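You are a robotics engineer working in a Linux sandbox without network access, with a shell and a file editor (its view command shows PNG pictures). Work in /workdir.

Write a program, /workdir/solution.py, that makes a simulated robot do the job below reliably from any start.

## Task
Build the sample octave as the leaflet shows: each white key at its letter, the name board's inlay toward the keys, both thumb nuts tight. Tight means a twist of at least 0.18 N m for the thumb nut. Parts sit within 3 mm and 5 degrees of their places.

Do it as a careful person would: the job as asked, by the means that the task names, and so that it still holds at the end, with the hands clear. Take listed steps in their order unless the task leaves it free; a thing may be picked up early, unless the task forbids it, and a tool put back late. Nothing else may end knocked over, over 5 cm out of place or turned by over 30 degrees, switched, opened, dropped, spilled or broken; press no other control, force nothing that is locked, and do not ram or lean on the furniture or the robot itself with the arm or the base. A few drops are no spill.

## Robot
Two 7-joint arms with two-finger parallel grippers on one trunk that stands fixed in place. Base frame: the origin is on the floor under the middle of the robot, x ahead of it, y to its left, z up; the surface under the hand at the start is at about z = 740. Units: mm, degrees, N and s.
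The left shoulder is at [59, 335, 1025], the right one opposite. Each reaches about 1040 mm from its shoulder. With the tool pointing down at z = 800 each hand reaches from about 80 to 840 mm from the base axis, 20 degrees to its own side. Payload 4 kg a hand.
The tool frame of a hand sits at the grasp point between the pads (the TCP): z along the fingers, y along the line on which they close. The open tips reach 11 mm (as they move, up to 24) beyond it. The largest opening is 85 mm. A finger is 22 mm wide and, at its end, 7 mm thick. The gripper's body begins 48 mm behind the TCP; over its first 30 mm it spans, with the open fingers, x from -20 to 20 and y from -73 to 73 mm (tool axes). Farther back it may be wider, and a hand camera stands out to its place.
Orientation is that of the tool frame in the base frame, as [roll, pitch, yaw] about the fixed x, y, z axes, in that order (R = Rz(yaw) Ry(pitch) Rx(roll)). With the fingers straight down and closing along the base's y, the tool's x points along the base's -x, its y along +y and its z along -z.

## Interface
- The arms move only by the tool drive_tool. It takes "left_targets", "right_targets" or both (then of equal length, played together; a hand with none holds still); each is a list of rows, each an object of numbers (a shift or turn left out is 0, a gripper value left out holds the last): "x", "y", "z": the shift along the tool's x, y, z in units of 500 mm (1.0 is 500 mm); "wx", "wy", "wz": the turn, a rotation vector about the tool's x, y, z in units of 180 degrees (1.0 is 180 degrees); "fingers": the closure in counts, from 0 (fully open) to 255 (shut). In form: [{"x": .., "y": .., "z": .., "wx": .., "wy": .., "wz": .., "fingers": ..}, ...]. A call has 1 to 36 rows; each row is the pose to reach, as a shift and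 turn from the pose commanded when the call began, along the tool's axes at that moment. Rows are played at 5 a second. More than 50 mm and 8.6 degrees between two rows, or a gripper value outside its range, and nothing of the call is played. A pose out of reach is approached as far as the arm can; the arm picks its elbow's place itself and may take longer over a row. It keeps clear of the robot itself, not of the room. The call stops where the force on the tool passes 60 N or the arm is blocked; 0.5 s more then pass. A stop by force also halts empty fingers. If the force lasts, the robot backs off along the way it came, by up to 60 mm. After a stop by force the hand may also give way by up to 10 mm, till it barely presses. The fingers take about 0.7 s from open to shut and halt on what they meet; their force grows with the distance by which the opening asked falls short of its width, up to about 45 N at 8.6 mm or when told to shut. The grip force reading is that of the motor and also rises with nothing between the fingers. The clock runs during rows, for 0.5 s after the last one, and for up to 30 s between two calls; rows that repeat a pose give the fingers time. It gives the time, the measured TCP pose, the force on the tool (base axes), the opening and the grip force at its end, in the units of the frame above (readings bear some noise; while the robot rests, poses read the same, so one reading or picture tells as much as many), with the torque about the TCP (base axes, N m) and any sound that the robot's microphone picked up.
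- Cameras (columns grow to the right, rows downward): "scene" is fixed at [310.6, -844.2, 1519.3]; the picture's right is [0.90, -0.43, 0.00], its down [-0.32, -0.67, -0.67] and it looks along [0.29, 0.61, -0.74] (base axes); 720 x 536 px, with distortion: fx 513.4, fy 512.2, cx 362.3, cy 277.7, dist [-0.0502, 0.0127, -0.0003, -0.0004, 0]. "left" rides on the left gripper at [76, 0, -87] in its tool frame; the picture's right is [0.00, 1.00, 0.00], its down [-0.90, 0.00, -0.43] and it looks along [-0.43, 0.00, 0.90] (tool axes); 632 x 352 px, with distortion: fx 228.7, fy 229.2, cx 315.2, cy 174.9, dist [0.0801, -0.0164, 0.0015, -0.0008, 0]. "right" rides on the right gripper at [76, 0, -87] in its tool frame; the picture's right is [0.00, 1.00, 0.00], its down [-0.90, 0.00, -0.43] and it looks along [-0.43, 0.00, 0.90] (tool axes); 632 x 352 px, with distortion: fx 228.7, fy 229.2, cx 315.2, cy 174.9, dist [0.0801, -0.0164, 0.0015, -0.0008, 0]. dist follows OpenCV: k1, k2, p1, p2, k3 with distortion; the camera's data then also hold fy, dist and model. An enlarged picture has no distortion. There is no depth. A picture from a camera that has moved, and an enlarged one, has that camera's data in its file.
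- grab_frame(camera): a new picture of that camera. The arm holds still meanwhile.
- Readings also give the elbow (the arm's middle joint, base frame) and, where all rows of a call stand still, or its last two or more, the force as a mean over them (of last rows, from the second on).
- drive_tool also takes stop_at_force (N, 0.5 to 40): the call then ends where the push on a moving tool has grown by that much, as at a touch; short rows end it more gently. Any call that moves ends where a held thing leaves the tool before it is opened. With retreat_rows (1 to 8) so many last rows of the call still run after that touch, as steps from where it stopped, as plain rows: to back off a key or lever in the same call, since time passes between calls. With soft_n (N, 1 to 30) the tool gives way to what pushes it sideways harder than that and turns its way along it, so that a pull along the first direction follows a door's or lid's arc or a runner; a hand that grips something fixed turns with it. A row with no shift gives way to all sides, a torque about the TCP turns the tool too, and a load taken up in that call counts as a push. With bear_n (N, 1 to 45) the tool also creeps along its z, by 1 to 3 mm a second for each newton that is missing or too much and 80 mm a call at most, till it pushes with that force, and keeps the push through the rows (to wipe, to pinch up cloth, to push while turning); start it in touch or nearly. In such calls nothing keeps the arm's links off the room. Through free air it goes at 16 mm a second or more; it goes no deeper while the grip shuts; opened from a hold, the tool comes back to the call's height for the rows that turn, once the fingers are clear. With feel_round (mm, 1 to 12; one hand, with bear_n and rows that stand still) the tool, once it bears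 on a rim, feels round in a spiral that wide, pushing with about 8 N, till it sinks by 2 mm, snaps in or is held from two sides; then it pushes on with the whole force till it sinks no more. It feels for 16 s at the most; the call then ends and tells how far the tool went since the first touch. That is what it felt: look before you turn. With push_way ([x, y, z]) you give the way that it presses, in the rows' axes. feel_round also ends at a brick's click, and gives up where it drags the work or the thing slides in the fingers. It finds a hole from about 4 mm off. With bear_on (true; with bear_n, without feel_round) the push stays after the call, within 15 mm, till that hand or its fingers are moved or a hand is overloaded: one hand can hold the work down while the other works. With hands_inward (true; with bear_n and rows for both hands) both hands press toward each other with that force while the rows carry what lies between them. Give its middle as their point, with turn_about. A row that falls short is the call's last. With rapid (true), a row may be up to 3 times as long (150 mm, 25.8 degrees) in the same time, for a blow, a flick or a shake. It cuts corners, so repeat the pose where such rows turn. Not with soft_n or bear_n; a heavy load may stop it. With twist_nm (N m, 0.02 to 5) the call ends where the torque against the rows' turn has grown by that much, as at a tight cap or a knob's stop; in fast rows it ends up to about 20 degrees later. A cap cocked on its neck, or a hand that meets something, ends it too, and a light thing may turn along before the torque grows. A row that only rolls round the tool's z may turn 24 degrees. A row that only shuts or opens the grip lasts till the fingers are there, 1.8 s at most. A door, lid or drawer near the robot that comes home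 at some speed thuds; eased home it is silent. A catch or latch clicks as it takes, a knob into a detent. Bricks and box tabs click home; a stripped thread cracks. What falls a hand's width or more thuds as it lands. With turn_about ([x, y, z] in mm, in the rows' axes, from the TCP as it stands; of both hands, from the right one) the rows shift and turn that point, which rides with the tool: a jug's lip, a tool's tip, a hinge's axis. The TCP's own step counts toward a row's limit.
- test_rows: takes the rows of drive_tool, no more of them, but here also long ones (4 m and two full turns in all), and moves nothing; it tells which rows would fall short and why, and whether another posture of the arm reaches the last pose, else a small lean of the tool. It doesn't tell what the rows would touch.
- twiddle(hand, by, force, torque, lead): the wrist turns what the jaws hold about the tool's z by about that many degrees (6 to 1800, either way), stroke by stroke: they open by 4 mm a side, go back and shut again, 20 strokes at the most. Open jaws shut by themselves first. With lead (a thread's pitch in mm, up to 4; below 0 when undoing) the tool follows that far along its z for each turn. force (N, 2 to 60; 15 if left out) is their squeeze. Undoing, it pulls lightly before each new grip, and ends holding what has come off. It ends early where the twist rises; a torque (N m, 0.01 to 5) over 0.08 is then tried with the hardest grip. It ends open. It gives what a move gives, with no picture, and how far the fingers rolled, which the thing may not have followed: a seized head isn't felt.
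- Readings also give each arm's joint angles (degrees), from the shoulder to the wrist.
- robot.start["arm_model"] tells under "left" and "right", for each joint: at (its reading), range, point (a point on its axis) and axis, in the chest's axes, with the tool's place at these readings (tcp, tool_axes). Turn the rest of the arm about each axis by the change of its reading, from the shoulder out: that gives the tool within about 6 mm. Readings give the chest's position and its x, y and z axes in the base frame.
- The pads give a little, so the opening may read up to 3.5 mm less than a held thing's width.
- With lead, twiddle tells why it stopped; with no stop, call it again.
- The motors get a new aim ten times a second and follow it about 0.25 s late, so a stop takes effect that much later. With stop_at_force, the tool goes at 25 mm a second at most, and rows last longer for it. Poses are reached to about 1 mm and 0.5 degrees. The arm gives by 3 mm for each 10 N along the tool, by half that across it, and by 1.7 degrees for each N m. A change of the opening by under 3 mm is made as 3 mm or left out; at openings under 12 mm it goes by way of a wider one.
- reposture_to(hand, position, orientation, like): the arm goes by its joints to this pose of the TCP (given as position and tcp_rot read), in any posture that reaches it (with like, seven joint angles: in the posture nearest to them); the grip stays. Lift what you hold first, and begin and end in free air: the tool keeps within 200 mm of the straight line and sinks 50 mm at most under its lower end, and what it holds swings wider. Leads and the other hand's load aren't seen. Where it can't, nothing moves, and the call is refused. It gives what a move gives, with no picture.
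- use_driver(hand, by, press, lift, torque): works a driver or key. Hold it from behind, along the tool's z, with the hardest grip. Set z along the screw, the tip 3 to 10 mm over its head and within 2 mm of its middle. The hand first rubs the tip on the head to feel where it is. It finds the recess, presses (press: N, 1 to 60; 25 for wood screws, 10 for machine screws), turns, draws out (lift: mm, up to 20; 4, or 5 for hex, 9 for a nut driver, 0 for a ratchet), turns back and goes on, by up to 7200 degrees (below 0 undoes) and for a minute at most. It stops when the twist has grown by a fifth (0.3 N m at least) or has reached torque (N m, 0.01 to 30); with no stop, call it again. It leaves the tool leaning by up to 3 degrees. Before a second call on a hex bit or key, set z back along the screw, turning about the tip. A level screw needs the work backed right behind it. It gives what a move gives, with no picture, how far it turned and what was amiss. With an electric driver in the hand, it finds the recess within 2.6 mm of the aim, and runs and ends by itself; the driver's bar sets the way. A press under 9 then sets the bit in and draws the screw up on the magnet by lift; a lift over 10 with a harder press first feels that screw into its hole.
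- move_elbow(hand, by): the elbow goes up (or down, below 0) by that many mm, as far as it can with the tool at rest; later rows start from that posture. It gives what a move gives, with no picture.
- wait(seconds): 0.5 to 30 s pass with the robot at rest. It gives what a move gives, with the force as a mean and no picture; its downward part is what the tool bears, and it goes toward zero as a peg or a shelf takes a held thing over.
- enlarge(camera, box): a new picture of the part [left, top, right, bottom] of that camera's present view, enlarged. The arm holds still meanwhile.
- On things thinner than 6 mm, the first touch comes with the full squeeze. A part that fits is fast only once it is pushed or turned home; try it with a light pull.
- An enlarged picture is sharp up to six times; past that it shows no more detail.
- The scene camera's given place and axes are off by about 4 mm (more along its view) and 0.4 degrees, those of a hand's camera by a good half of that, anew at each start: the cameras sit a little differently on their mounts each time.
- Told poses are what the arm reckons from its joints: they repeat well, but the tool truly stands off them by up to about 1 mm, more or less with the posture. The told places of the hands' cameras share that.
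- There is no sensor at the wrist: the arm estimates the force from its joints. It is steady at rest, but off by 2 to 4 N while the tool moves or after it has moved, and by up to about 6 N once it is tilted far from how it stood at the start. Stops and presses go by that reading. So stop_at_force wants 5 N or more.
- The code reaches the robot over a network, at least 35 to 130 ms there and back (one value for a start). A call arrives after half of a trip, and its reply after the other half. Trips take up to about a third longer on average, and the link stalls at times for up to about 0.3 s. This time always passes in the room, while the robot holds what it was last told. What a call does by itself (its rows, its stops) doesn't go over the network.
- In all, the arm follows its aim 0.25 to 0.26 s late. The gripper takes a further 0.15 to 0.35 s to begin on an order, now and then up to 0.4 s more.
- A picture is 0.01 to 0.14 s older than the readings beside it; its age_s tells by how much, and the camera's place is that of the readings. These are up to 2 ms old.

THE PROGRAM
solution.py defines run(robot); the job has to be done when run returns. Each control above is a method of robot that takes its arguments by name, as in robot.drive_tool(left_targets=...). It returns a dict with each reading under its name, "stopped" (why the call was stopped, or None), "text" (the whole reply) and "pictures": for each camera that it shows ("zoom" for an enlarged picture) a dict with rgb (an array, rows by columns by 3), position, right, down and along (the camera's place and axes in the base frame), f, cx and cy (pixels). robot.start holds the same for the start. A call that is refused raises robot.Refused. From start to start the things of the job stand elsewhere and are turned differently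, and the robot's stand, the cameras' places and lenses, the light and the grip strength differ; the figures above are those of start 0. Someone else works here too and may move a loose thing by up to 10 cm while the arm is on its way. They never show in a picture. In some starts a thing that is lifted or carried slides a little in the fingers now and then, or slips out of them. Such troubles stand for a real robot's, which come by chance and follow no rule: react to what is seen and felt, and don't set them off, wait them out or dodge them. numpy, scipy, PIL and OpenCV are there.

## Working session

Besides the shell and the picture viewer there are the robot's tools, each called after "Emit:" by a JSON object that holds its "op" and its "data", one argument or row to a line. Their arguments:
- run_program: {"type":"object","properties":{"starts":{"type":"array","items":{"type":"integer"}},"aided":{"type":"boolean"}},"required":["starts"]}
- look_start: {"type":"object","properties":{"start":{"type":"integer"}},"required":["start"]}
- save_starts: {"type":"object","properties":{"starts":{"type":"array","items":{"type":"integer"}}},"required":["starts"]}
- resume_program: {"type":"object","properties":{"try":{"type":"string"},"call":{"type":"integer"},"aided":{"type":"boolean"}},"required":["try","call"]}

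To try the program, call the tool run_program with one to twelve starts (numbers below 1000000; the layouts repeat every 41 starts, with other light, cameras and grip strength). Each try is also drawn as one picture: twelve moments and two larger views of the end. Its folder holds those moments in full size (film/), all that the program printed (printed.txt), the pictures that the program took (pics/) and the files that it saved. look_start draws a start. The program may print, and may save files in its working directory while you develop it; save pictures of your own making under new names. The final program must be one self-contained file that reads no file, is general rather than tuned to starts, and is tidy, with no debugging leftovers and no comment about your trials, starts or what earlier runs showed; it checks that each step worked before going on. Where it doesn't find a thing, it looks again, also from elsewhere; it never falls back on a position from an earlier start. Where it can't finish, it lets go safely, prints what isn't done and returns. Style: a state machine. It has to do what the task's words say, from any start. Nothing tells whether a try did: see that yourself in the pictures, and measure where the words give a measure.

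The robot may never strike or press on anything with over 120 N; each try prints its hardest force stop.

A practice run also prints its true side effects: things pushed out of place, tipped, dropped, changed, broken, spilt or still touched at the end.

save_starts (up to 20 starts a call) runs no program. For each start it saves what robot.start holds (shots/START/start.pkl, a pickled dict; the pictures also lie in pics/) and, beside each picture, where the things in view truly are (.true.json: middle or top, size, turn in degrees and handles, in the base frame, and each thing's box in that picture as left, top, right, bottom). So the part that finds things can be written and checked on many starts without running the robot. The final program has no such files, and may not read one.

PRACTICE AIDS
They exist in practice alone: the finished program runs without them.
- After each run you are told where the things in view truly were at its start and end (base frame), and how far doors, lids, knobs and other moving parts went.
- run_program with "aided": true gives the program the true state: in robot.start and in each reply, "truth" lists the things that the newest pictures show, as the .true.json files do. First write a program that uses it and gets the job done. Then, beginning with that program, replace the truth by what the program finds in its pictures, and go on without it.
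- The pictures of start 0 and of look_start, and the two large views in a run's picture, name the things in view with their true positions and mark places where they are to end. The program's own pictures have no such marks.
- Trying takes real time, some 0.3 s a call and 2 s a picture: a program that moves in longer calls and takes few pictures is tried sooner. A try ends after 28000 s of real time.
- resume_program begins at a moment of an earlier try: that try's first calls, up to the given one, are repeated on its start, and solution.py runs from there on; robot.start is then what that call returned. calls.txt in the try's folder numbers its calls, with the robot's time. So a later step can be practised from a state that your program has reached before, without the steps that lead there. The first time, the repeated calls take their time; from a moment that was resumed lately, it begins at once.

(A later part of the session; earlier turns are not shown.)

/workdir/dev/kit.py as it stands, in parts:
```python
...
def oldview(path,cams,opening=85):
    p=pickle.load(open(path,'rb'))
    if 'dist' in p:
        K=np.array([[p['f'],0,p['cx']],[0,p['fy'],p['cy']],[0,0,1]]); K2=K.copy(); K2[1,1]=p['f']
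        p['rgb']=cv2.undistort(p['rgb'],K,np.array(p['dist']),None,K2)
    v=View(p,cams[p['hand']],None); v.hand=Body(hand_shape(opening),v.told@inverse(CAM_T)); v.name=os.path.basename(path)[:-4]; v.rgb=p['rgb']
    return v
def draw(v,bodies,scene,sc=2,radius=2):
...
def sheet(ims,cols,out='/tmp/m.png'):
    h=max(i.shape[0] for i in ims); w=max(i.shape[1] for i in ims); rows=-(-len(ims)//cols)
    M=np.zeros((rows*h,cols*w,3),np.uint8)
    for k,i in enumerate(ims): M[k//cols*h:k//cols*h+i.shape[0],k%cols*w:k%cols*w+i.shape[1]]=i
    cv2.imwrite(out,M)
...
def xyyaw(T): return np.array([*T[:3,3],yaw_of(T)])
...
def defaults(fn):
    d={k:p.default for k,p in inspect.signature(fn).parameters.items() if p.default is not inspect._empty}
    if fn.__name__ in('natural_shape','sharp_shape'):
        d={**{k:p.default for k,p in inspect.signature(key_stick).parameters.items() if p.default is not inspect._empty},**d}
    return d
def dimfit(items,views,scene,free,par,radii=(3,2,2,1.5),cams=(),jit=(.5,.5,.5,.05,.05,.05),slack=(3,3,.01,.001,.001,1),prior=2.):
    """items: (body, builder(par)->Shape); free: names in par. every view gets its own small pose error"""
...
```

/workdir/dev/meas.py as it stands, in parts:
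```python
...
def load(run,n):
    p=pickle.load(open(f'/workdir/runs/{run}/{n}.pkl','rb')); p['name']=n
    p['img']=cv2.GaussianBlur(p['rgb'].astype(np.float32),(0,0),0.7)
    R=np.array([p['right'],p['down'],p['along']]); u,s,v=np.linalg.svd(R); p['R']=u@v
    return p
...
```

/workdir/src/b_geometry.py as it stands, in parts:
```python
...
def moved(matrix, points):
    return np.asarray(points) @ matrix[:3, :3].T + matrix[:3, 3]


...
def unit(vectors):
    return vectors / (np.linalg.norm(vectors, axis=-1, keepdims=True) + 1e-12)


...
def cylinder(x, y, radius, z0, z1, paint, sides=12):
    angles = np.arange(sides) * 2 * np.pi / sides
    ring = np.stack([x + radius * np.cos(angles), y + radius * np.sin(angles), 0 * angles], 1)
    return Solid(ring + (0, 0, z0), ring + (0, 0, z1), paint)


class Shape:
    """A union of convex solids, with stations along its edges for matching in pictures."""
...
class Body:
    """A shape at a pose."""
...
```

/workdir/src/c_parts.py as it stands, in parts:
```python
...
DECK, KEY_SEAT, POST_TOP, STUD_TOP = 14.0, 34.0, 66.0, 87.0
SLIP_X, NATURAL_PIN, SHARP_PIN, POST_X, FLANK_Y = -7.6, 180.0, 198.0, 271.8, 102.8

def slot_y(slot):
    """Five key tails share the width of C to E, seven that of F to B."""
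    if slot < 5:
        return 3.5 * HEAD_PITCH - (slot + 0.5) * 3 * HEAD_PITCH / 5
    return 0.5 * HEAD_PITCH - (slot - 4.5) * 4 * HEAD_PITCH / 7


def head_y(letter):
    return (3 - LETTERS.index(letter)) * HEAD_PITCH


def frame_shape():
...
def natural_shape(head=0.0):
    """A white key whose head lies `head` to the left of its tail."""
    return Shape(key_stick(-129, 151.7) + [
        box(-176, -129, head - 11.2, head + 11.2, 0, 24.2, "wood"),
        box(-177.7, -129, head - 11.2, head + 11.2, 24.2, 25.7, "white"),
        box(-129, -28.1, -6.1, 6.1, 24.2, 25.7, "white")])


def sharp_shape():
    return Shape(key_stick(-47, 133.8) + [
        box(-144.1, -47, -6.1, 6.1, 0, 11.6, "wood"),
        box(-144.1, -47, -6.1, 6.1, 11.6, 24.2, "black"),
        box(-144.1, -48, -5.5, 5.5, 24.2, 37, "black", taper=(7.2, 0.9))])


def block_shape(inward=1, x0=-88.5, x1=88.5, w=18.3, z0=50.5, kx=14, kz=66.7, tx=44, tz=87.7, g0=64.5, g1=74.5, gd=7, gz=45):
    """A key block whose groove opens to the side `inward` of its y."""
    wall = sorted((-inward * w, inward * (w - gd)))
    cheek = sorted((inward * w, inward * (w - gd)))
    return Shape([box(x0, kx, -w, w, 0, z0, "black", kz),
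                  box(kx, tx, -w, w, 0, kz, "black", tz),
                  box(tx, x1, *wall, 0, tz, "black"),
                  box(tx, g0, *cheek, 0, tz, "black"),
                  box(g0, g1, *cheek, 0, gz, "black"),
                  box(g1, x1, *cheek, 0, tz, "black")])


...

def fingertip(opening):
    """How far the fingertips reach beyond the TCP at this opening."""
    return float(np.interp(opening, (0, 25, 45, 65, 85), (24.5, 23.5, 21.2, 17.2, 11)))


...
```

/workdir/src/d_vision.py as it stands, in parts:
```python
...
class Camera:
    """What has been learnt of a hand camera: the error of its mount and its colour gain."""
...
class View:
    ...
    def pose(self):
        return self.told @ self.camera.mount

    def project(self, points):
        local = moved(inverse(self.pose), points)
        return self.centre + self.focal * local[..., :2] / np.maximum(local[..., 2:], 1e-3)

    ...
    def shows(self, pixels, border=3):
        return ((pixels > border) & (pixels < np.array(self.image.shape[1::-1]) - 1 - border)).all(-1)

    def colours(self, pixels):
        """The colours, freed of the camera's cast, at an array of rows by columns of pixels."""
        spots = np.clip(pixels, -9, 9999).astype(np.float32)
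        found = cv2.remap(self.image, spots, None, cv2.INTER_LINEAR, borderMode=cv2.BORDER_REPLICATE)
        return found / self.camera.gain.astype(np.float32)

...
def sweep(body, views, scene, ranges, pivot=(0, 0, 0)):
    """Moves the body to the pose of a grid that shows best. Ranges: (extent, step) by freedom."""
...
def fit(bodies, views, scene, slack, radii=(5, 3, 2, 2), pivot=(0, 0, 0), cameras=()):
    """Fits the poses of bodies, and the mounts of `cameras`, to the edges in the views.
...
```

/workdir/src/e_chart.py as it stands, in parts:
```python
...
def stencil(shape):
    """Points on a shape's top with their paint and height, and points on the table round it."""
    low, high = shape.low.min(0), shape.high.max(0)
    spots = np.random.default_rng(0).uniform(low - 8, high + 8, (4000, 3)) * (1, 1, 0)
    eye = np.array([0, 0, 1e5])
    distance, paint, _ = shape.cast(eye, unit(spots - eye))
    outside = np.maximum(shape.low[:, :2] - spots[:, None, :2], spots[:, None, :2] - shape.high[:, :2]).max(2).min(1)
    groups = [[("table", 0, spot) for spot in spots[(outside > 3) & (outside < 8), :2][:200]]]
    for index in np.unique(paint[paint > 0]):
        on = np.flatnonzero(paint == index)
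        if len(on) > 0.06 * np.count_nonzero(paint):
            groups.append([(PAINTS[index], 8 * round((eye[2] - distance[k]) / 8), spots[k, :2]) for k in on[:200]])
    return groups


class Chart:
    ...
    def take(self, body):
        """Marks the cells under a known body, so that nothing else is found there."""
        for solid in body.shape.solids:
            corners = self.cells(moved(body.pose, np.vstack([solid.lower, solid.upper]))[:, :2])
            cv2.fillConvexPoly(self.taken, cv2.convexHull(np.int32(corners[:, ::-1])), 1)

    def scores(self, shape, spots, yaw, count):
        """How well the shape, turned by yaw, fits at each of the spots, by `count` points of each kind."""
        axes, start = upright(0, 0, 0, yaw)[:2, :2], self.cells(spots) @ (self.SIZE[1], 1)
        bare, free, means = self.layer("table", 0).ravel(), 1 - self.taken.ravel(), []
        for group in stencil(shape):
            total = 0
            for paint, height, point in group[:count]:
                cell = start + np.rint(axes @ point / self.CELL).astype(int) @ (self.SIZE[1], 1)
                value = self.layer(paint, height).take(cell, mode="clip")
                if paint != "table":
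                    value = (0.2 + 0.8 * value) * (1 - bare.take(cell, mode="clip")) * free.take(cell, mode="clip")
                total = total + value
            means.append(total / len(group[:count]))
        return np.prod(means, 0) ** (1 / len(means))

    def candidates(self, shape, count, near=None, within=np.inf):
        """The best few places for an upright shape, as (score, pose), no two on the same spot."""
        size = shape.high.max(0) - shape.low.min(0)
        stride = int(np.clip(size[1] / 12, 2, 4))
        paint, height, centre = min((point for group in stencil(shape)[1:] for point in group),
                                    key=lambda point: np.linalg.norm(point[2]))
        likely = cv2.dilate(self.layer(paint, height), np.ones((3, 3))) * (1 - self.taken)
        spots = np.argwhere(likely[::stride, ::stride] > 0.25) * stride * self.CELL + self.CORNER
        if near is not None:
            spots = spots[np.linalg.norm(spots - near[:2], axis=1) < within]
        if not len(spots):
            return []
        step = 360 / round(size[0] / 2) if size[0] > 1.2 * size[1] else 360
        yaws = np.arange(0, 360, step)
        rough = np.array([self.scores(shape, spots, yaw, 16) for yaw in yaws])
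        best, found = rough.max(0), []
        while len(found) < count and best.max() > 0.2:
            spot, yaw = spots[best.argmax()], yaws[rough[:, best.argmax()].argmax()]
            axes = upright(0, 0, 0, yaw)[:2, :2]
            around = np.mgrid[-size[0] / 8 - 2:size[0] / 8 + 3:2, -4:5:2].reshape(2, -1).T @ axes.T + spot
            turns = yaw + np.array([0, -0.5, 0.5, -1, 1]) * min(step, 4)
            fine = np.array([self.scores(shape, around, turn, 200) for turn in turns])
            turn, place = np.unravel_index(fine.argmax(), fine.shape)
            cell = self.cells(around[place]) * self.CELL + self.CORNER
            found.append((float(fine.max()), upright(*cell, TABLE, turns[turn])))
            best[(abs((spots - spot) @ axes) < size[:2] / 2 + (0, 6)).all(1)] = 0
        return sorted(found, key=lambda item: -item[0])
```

View /tmp/m.png

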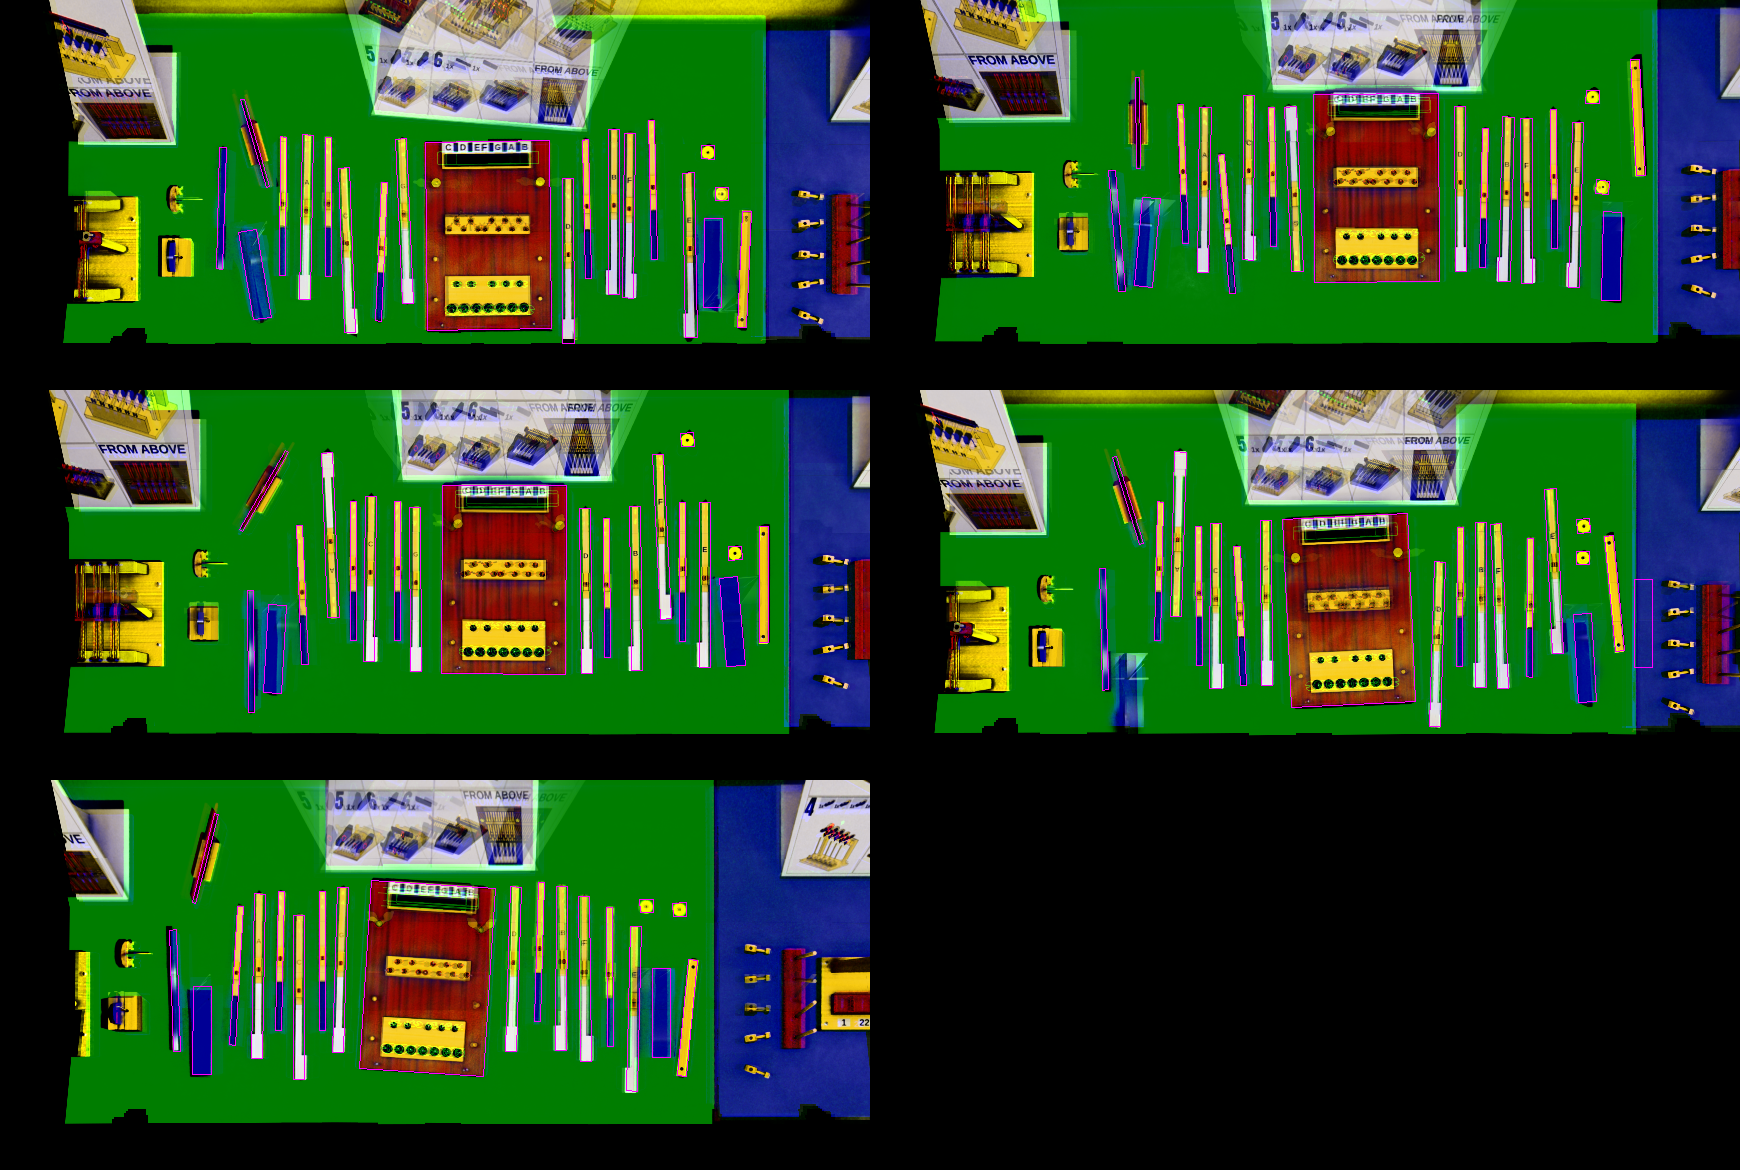

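```bash
cd /workdir && cat > dev/t4.py <<'EOF'
exec(open('/workdir/dev/kit.py').read())
cams={h:Camera() for h in HANDS}
V=[oldview(f,cams) for f in sorted(glob.glob('runs/009_start0/s??.pkl')+glob.glob('runs/006_start0/f*.pkl')+glob.glob('runs/007_start0/*.pkl'))]
P,M,told=pickle.load(open('/tmp/p0.pkl','rb'))
for h in HANDS: cams[h].mount=M[h]
for v,t in zip(V,told): v.told=t
D=pickle.load(open('/tmp/det0.pkl','rb'))
sc=[Body(frame_shape(),P['frame'])]+[Body(natural_shape(head_y(l)-slot_y(NATURAL_SLOTS[l])),P[l]) for l in LETTERS]+[Body(sharp_shape(),P[f's{i}']) for i in range(5)]
T={};MK={};par={}
def add(n,fn,pre,P,**own):
    for k,v in defaults(fn).items(): par[pre+k]=v
    for k,v in own.items(): par[n+'.'+k]=v
    MK[n]=lambda p:fn(**{k:p[(n+'.' if k in own else pre)+k] for k in defaults(fn)})
    T[n]=Body(MK[n](par),P); sc.append(T[n])
def boardfull(l=91.5,w=3.5,z=52,z0=4,sl=40,sw=15,sz=14,g=4,sx=0):
    return Shape([box(-l,l,-w,w,z0,z,'brown'),box(sx-sl,sx+sl,g,sw,0,sz,'wood'),box(sx-sl,sx+sl,-sw,-g,0,sz,'wood')])
add('bass',block_shape,'b.',P['bass'],inward=-1); add('treble',block_shape,'b.',P['treble'],inward=1)
add('slip',slip_shape,'l.',P['slip']); add('rail',rail_shape,'r.',D[16]); add('board',boardfull,'o.',D[17]); add('n0',nut_shape,'u.',D[18]); add('n1',nut_shape,'u.',D[19])
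for n in('rail','board','n0','n1'):
    sweep(T[n],V,sc,{0:(8,1),1:(6,1),5:(2,.5)}); print(n,fit([T[n]],V,sc,(5,5,.01,.001,.001,2)),xyyaw(T[n].pose))
def show(pre,ks,who):
    global par
    par=dimfit([(T[n],MK[n]) for n in who],V,sc,[k if '.' in k else pre+k for k in ks.split()],par,jit=(.1,.1,.1,.01,.01,.01),radii=(4,3,2,2,1.5),prior=4)
show('r.','l w z hx hr',['rail']); show('u.','r z z0 hr',['n0','n1']); show('o.','l w z z0 sl sw sz g sx',['board']); show('l.','l w z',['slip']); show('b.','x1 w z0 kx kz tx tz g0 g1 gd',['bass','treble'])
N={v.name:v for v in V}
def crop(n,x,y,k=2,w=310,h=300): return draw(N[n],sc,sc,k)[y*k:(y+h)*k,x*k:(x+w)*k]
ims=[crop('nb1',200,20),crop('nb2',200,20),crop('nb3',200,20)]
for n in('blk0','blk1','blk2'): ims.append(cv2.imread(f'runs/008_start0/{n}.png')[:,6:626])
sheet(ims,3)
EOF
python3 dev/t4.py; tail -32 runs/008_start0/solution.py
```

```text
rail 0.8691664048309041 [ 541.05 -585.84  739.99   -2.4 ]
board 0.5016696716186215 [ 793.11  388.8   740.   -164.1 ]
n0 0.8379945959689107 [ 774.94 -513.02  740.     -2.62]
n1 0.8511004865813268 [ 691.76 -541.21  740.     -0.07]
n 745 good 0.97 med 0.1
r.l=117.67(0.05)  r.w=9.01(0.02)  r.z=15.23(0.06)  r.hx=102.86(0.04)  r.hr=3.36(0.03)
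n 1407 good 0.88 med 0.19
u.r=13.64(0.02)  u.z=15.22(0.04)  u.z0=1.19(0.09)  u.hr=3.07(0.02)
n 1224 good 0.81 med 0.15
o.l=90.47(0.06)  o.w=3.70(0.03)  o.z=52.07(0.06)  o.z0=8.24(0.21)  o.sl=39.86(0.05)  o.sw=17.92(0.03)  o.sz=19.07(0.06)  o.g=4.96(0.05)  o.sx=-0.02(0.07)
n 924 good 0.68 med 0.18
l.l=121.18(0.04)  l.w=6.06(0.03)  l.z=34.03(0.07)
n 1653 good 0.7 med 0.18
b.x1=88.39(0.05)  b.w=18.15(0.02)  b.z0=50.21(0.11)  b.kx=15.58(0.49)  b.kz=67.10(0.21)  b.tx=43.87(0.38)  b.tz=87.40(0.08)  b.g0=65.01(0.13)  b.g1=75.04(0.13)  b.gd=6.71(0.26)
        print(b.last['text'])
    def look(b,h,P,dist,yaw,tilt,roll,k,name):
        R=att(yaw,tilt,roll); al=R@[-.431,0,.902]; dn=R@[-.902,0,-.431]
        d=al-0.12*dn; d/=np.linalg.norm(d)
        b.camgo(h,np.array(P)-d*dist,R)
        b.zoomat(h,P,k,name)
def run(robot):
    b=Bot(robot)
    b.turn_out()
    for f in (60,120,160,190,220,255,160):
        o=b.go('left',f=f,hold=4); print(f,o['left_width'],o['left_grasp_force'])
    b.go('right',[520,-200,1050],att(0,0,90),f=0)
    def show(name,p,yaw,f,tilt,xs,dz):
        R=att(yaw,tilt)
        b.go('left',np.array(p)+[0,0,150],R,f=f); b.go('left',p,R,hold=2,step=30)
        b.shot('left',name+'_pre')
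        o=b.go('left',f=255,hold=3); print(name,o['left_width'],o['left_grasp_force'],o['left_ft_force'])
        b.shot('left',name+'_grip')
        b.go('left',np.array(p)+[0,0,200],R,step=30,hold=3); print(b.last['left_mean force'],b.last['left_ft_torque'])
        b.shot('left',name+'_up')
        P=np.array([560,90,1050.])
        b.go('left',P,att(0,tilt,-90),hold=2)
        b.shot('left',name+'_side')
        for i,(x,k) in enumerate(xs):
            b.look('right',P+[x,-dz,0],170,0,25,90,k,f'{name}{i}')
        b.go('left',np.array(p)+[0,0,200],R)
        b.go('left',np.array(p)+[0,0,0.5],R,step=30,hold=2); b.go('left',f=f,hold=3)
        b.go('left',np.array(p)+[0,0,200],R)
    show('nat',[577-165+135,200+4,778],2,160,0,[(45,4),(0,4),(-110,4)],38)
    show('sh',[575-139-52+120,135+2.5,790],-2,160,0,[(78,4),(-48,4)],50)
    show('blk',[529+10,388+2,810],10,20,0,[(-10,1.5),(30,4),(-60,4)],70)
    show('slip',[661,454,787],-2,150,0,[(90,4),(-90,4)],47)
```

View /tmp/m.png

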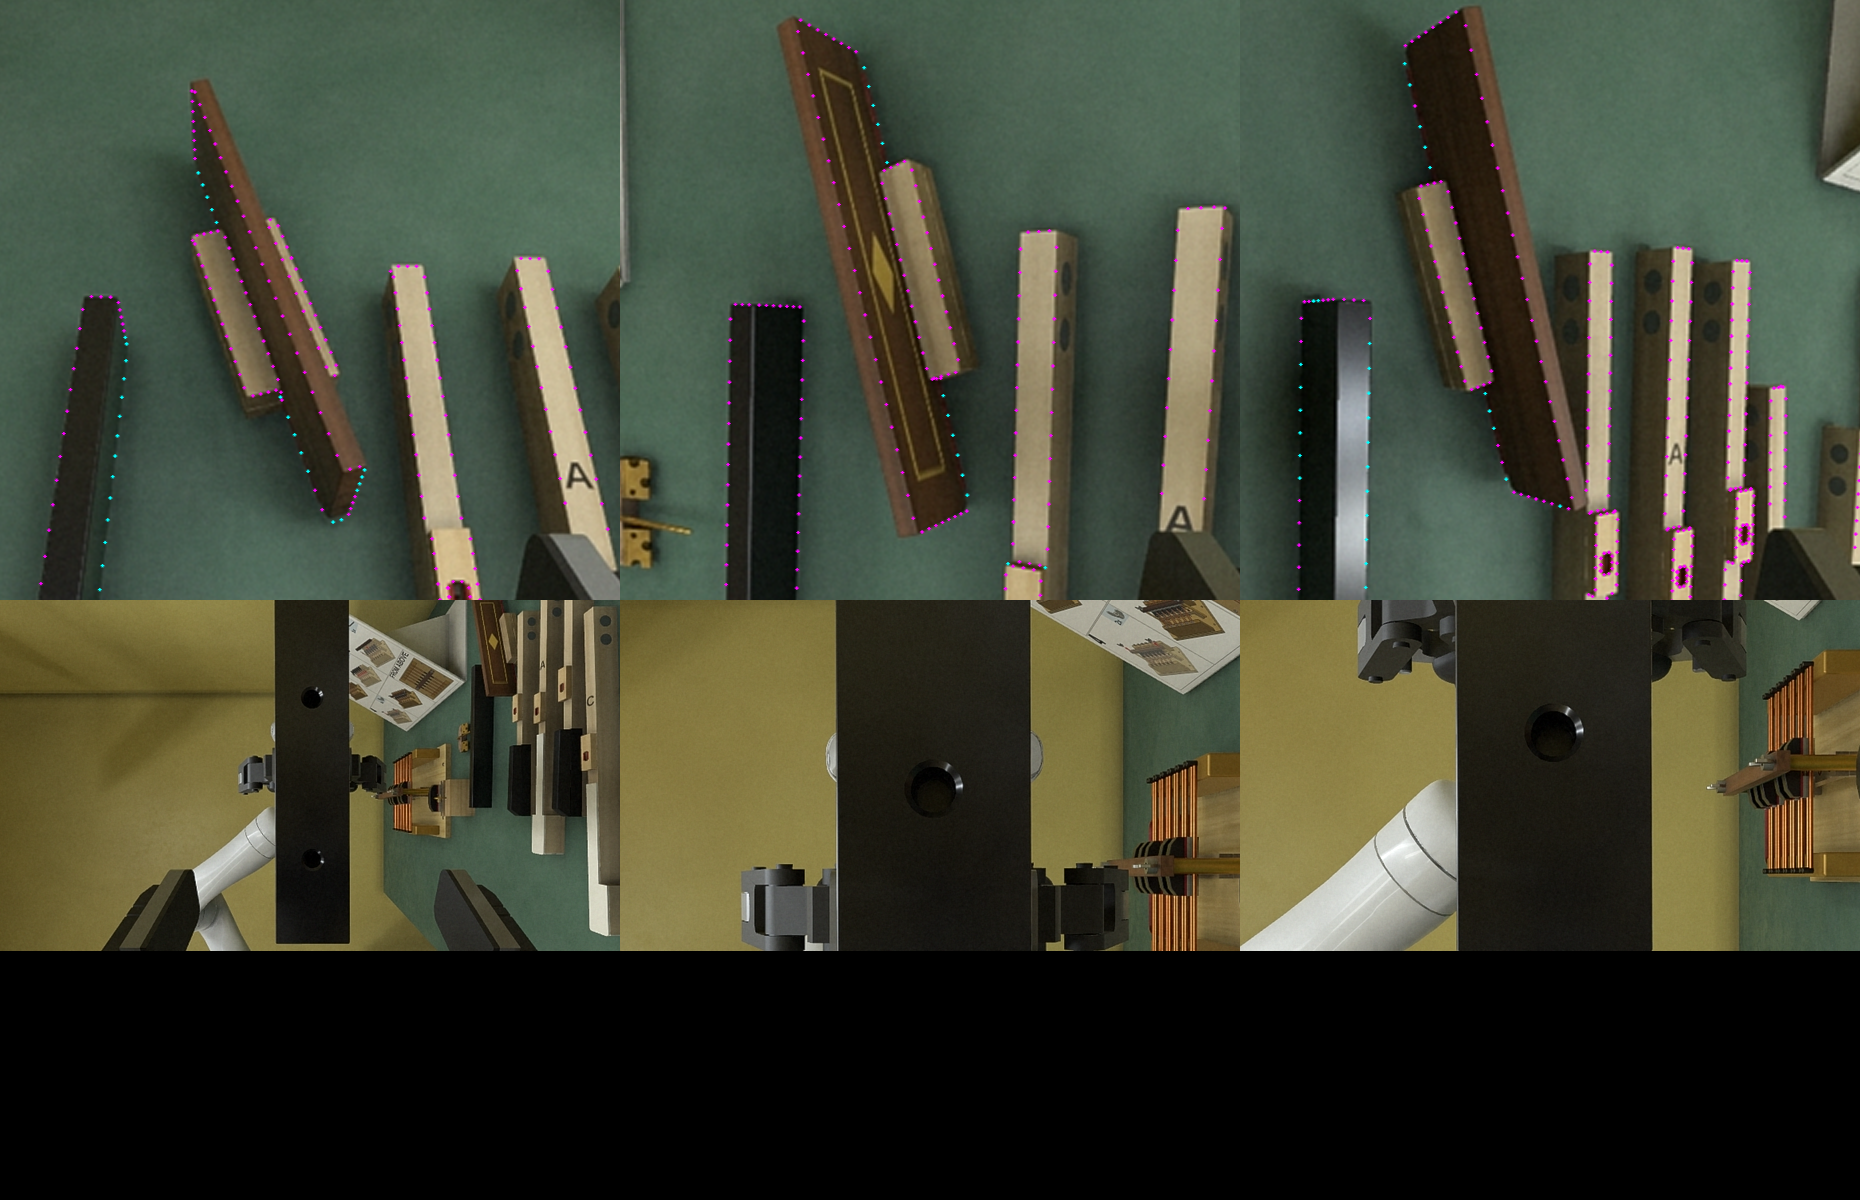

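```bash
cd /workdir && python3 - <<'EOF'
s=open('src/c_parts.py').read()
a=s.index('def block_shape'); b=s.index('def fingertip')
s=s[:a]+'''def block_shape(inward):
    """A key block whose groove opens to the side `inward` of its y."""
    wall = sorted((-inward * 18.2, inward * 11.3))
    cheek = sorted((inward * 18.2, inward * 11.3))
    return Shape([box(-88.4, 15.5, -18.2, 18.2, 0, 50.3, "black", 67.1),
                  box(15.5, 44, -18.2, 18.2, 0, 67.1, "black", 87.6),
                  box(44, 88.4, *wall, 0, 87.6, "black"),
                  box(44, 65, *cheek, 0, 87.6, "black"),
                  box(65, 75, *cheek, 0, 47, "black"),
                  box(75, 88.4, *cheek, 0, 87.6, "black")])


def rail_shape():
    return Shape([box(-117.7, 117.7, -9, 9, 0, RAIL_HEIGHT, "wood")]
                 + [cylinder(x, 0, 3.4, RAIL_HEIGHT, RAIL_HEIGHT + 0.1, "hole") for x in (-FLANK_Y, FLANK_Y)])


def nut_shape():
    return Shape([cylinder(0, 0, 13.6, 0, NUT_HEIGHT, "brass"),
                  cylinder(0, 0, 3.1, NUT_HEIGHT, NUT_HEIGHT + 0.1, "hole")])


def slip_shape():
    return Shape([box(-121.2, 121.2, -6.2, 6.2, 0, 34, "black")])


def board_shape():
    """The name board, with the middle of its inlay on the side of its y."""
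    return Shape([box(-90.5, 90.5, -3.8, 3.8, 0, 45, "brown"), box(-6, 6, 3.8, 3.9, 20, 27, "brass")])


def stand_shape():
    return Shape([box(-40, 40, 5, 18, 0, 19.2, "wood"), box(-40, 40, -18, -5, 0, 19.2, "wood")])


def joined(shape, other, where):
    """One shape made of two, the second standing at `where` in the axes of the first."""
    return Shape(shape.solids + [Solid(moved(where, lower), moved(where, upper), paint)
                                 for lower, upper, paint in other.solids])


'''+s[b:]
s=s.replace("SLIP_X, NATURAL","RAIL_HEIGHT, NUT_HEIGHT, STAND_FLOOR = 15.3, 15.3, 7.0\nSLIP_X, NATURAL")
open('src/c_parts.py','w').write(s)
s=open('src/d_vision.py').read()
s=s.replace("> 58))","> 50))")
open('src/d_vision.py','w').write(s)
s=open('src/e_chart.py').read()
s=s.replace('''    groups = [[("table", 0, spot) for spot in spots[(outside > 3) & (outside < 8), :2][:200]]]
''','''    groups = [[("table", 0, spot) for spot in spots[(outside > 3) & (outside < 8) & half, :2][:100]]
              for half in (spots[:, 1] > 0, spots[:, 1] < 0)]
''')
s=s.replace("stencil(shape)[1:]","stencil(shape)[2:]")
s=s.replace('''                if paint != "table":
                    value = (0.2 + 0.8 * value) * (1 - bare.take(cell, mode="clip")) * free.take(cell, mode="clip")
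''','''                vacant = free.take(cell, mode="clip")
                if paint == "table":
                    value = np.maximum(value, 0.6 * (1 - vacant))
                else:
                    value = (0.2 + 0.8 * value) * (1 - bare.take(cell, mode="clip")) * vacant
''')
s=s.replace("        return np.prod(means, 0) ** (1 / len(means))","        means = [np.sqrt(means[0] * means[1]), *means[2:]]\n        return np.prod(means, 0) ** (1 / len(means))")
open('src/e_chart.py','w').write(s)
EOF
cat > dev/t5.py <<'EOF'
exec(open('/workdir/dev/kit.py').read())
ims=[]
for st in (0,5,16):
    cams={h:Camera() for h in HANDS}
    V=[oldview(f,cams) for f in sorted(glob.glob(f'runs/009_start{st}/s??.pkl'))]
    D=pickle.load(open(f'/tmp/det{st}.pkl','rb'))
    for P in D[1:8]:
        c=moved(P,[57,0,24.2]); vs=[v for v in V if v.shows(v.project(c),15)]
        v=max(vs,key=lambda v:v.focal*unit(v.pose[:3,3]-c)[2]**3/np.linalg.norm(v.pose[:3,3]-c))
        b=Body(natural_shape(),P); fit([b],[v],[],(3,3,.01,.001,.001,.3))
        g=np.stack(np.meshgrid(np.arange(8,-8,-.125),np.arange(69,45,-.125)),-1)
        pts=np.dstack([g[...,1],g[...,0],0*g[...,0]+24.2])
        ims.append(np.uint8(v.colours(v.project(moved(b.pose,pts)))[:,:,::-1].clip(0,255)))
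sheet(ims,7)
EOF
python3 dev/t5.py
```

```text
(no output)
```

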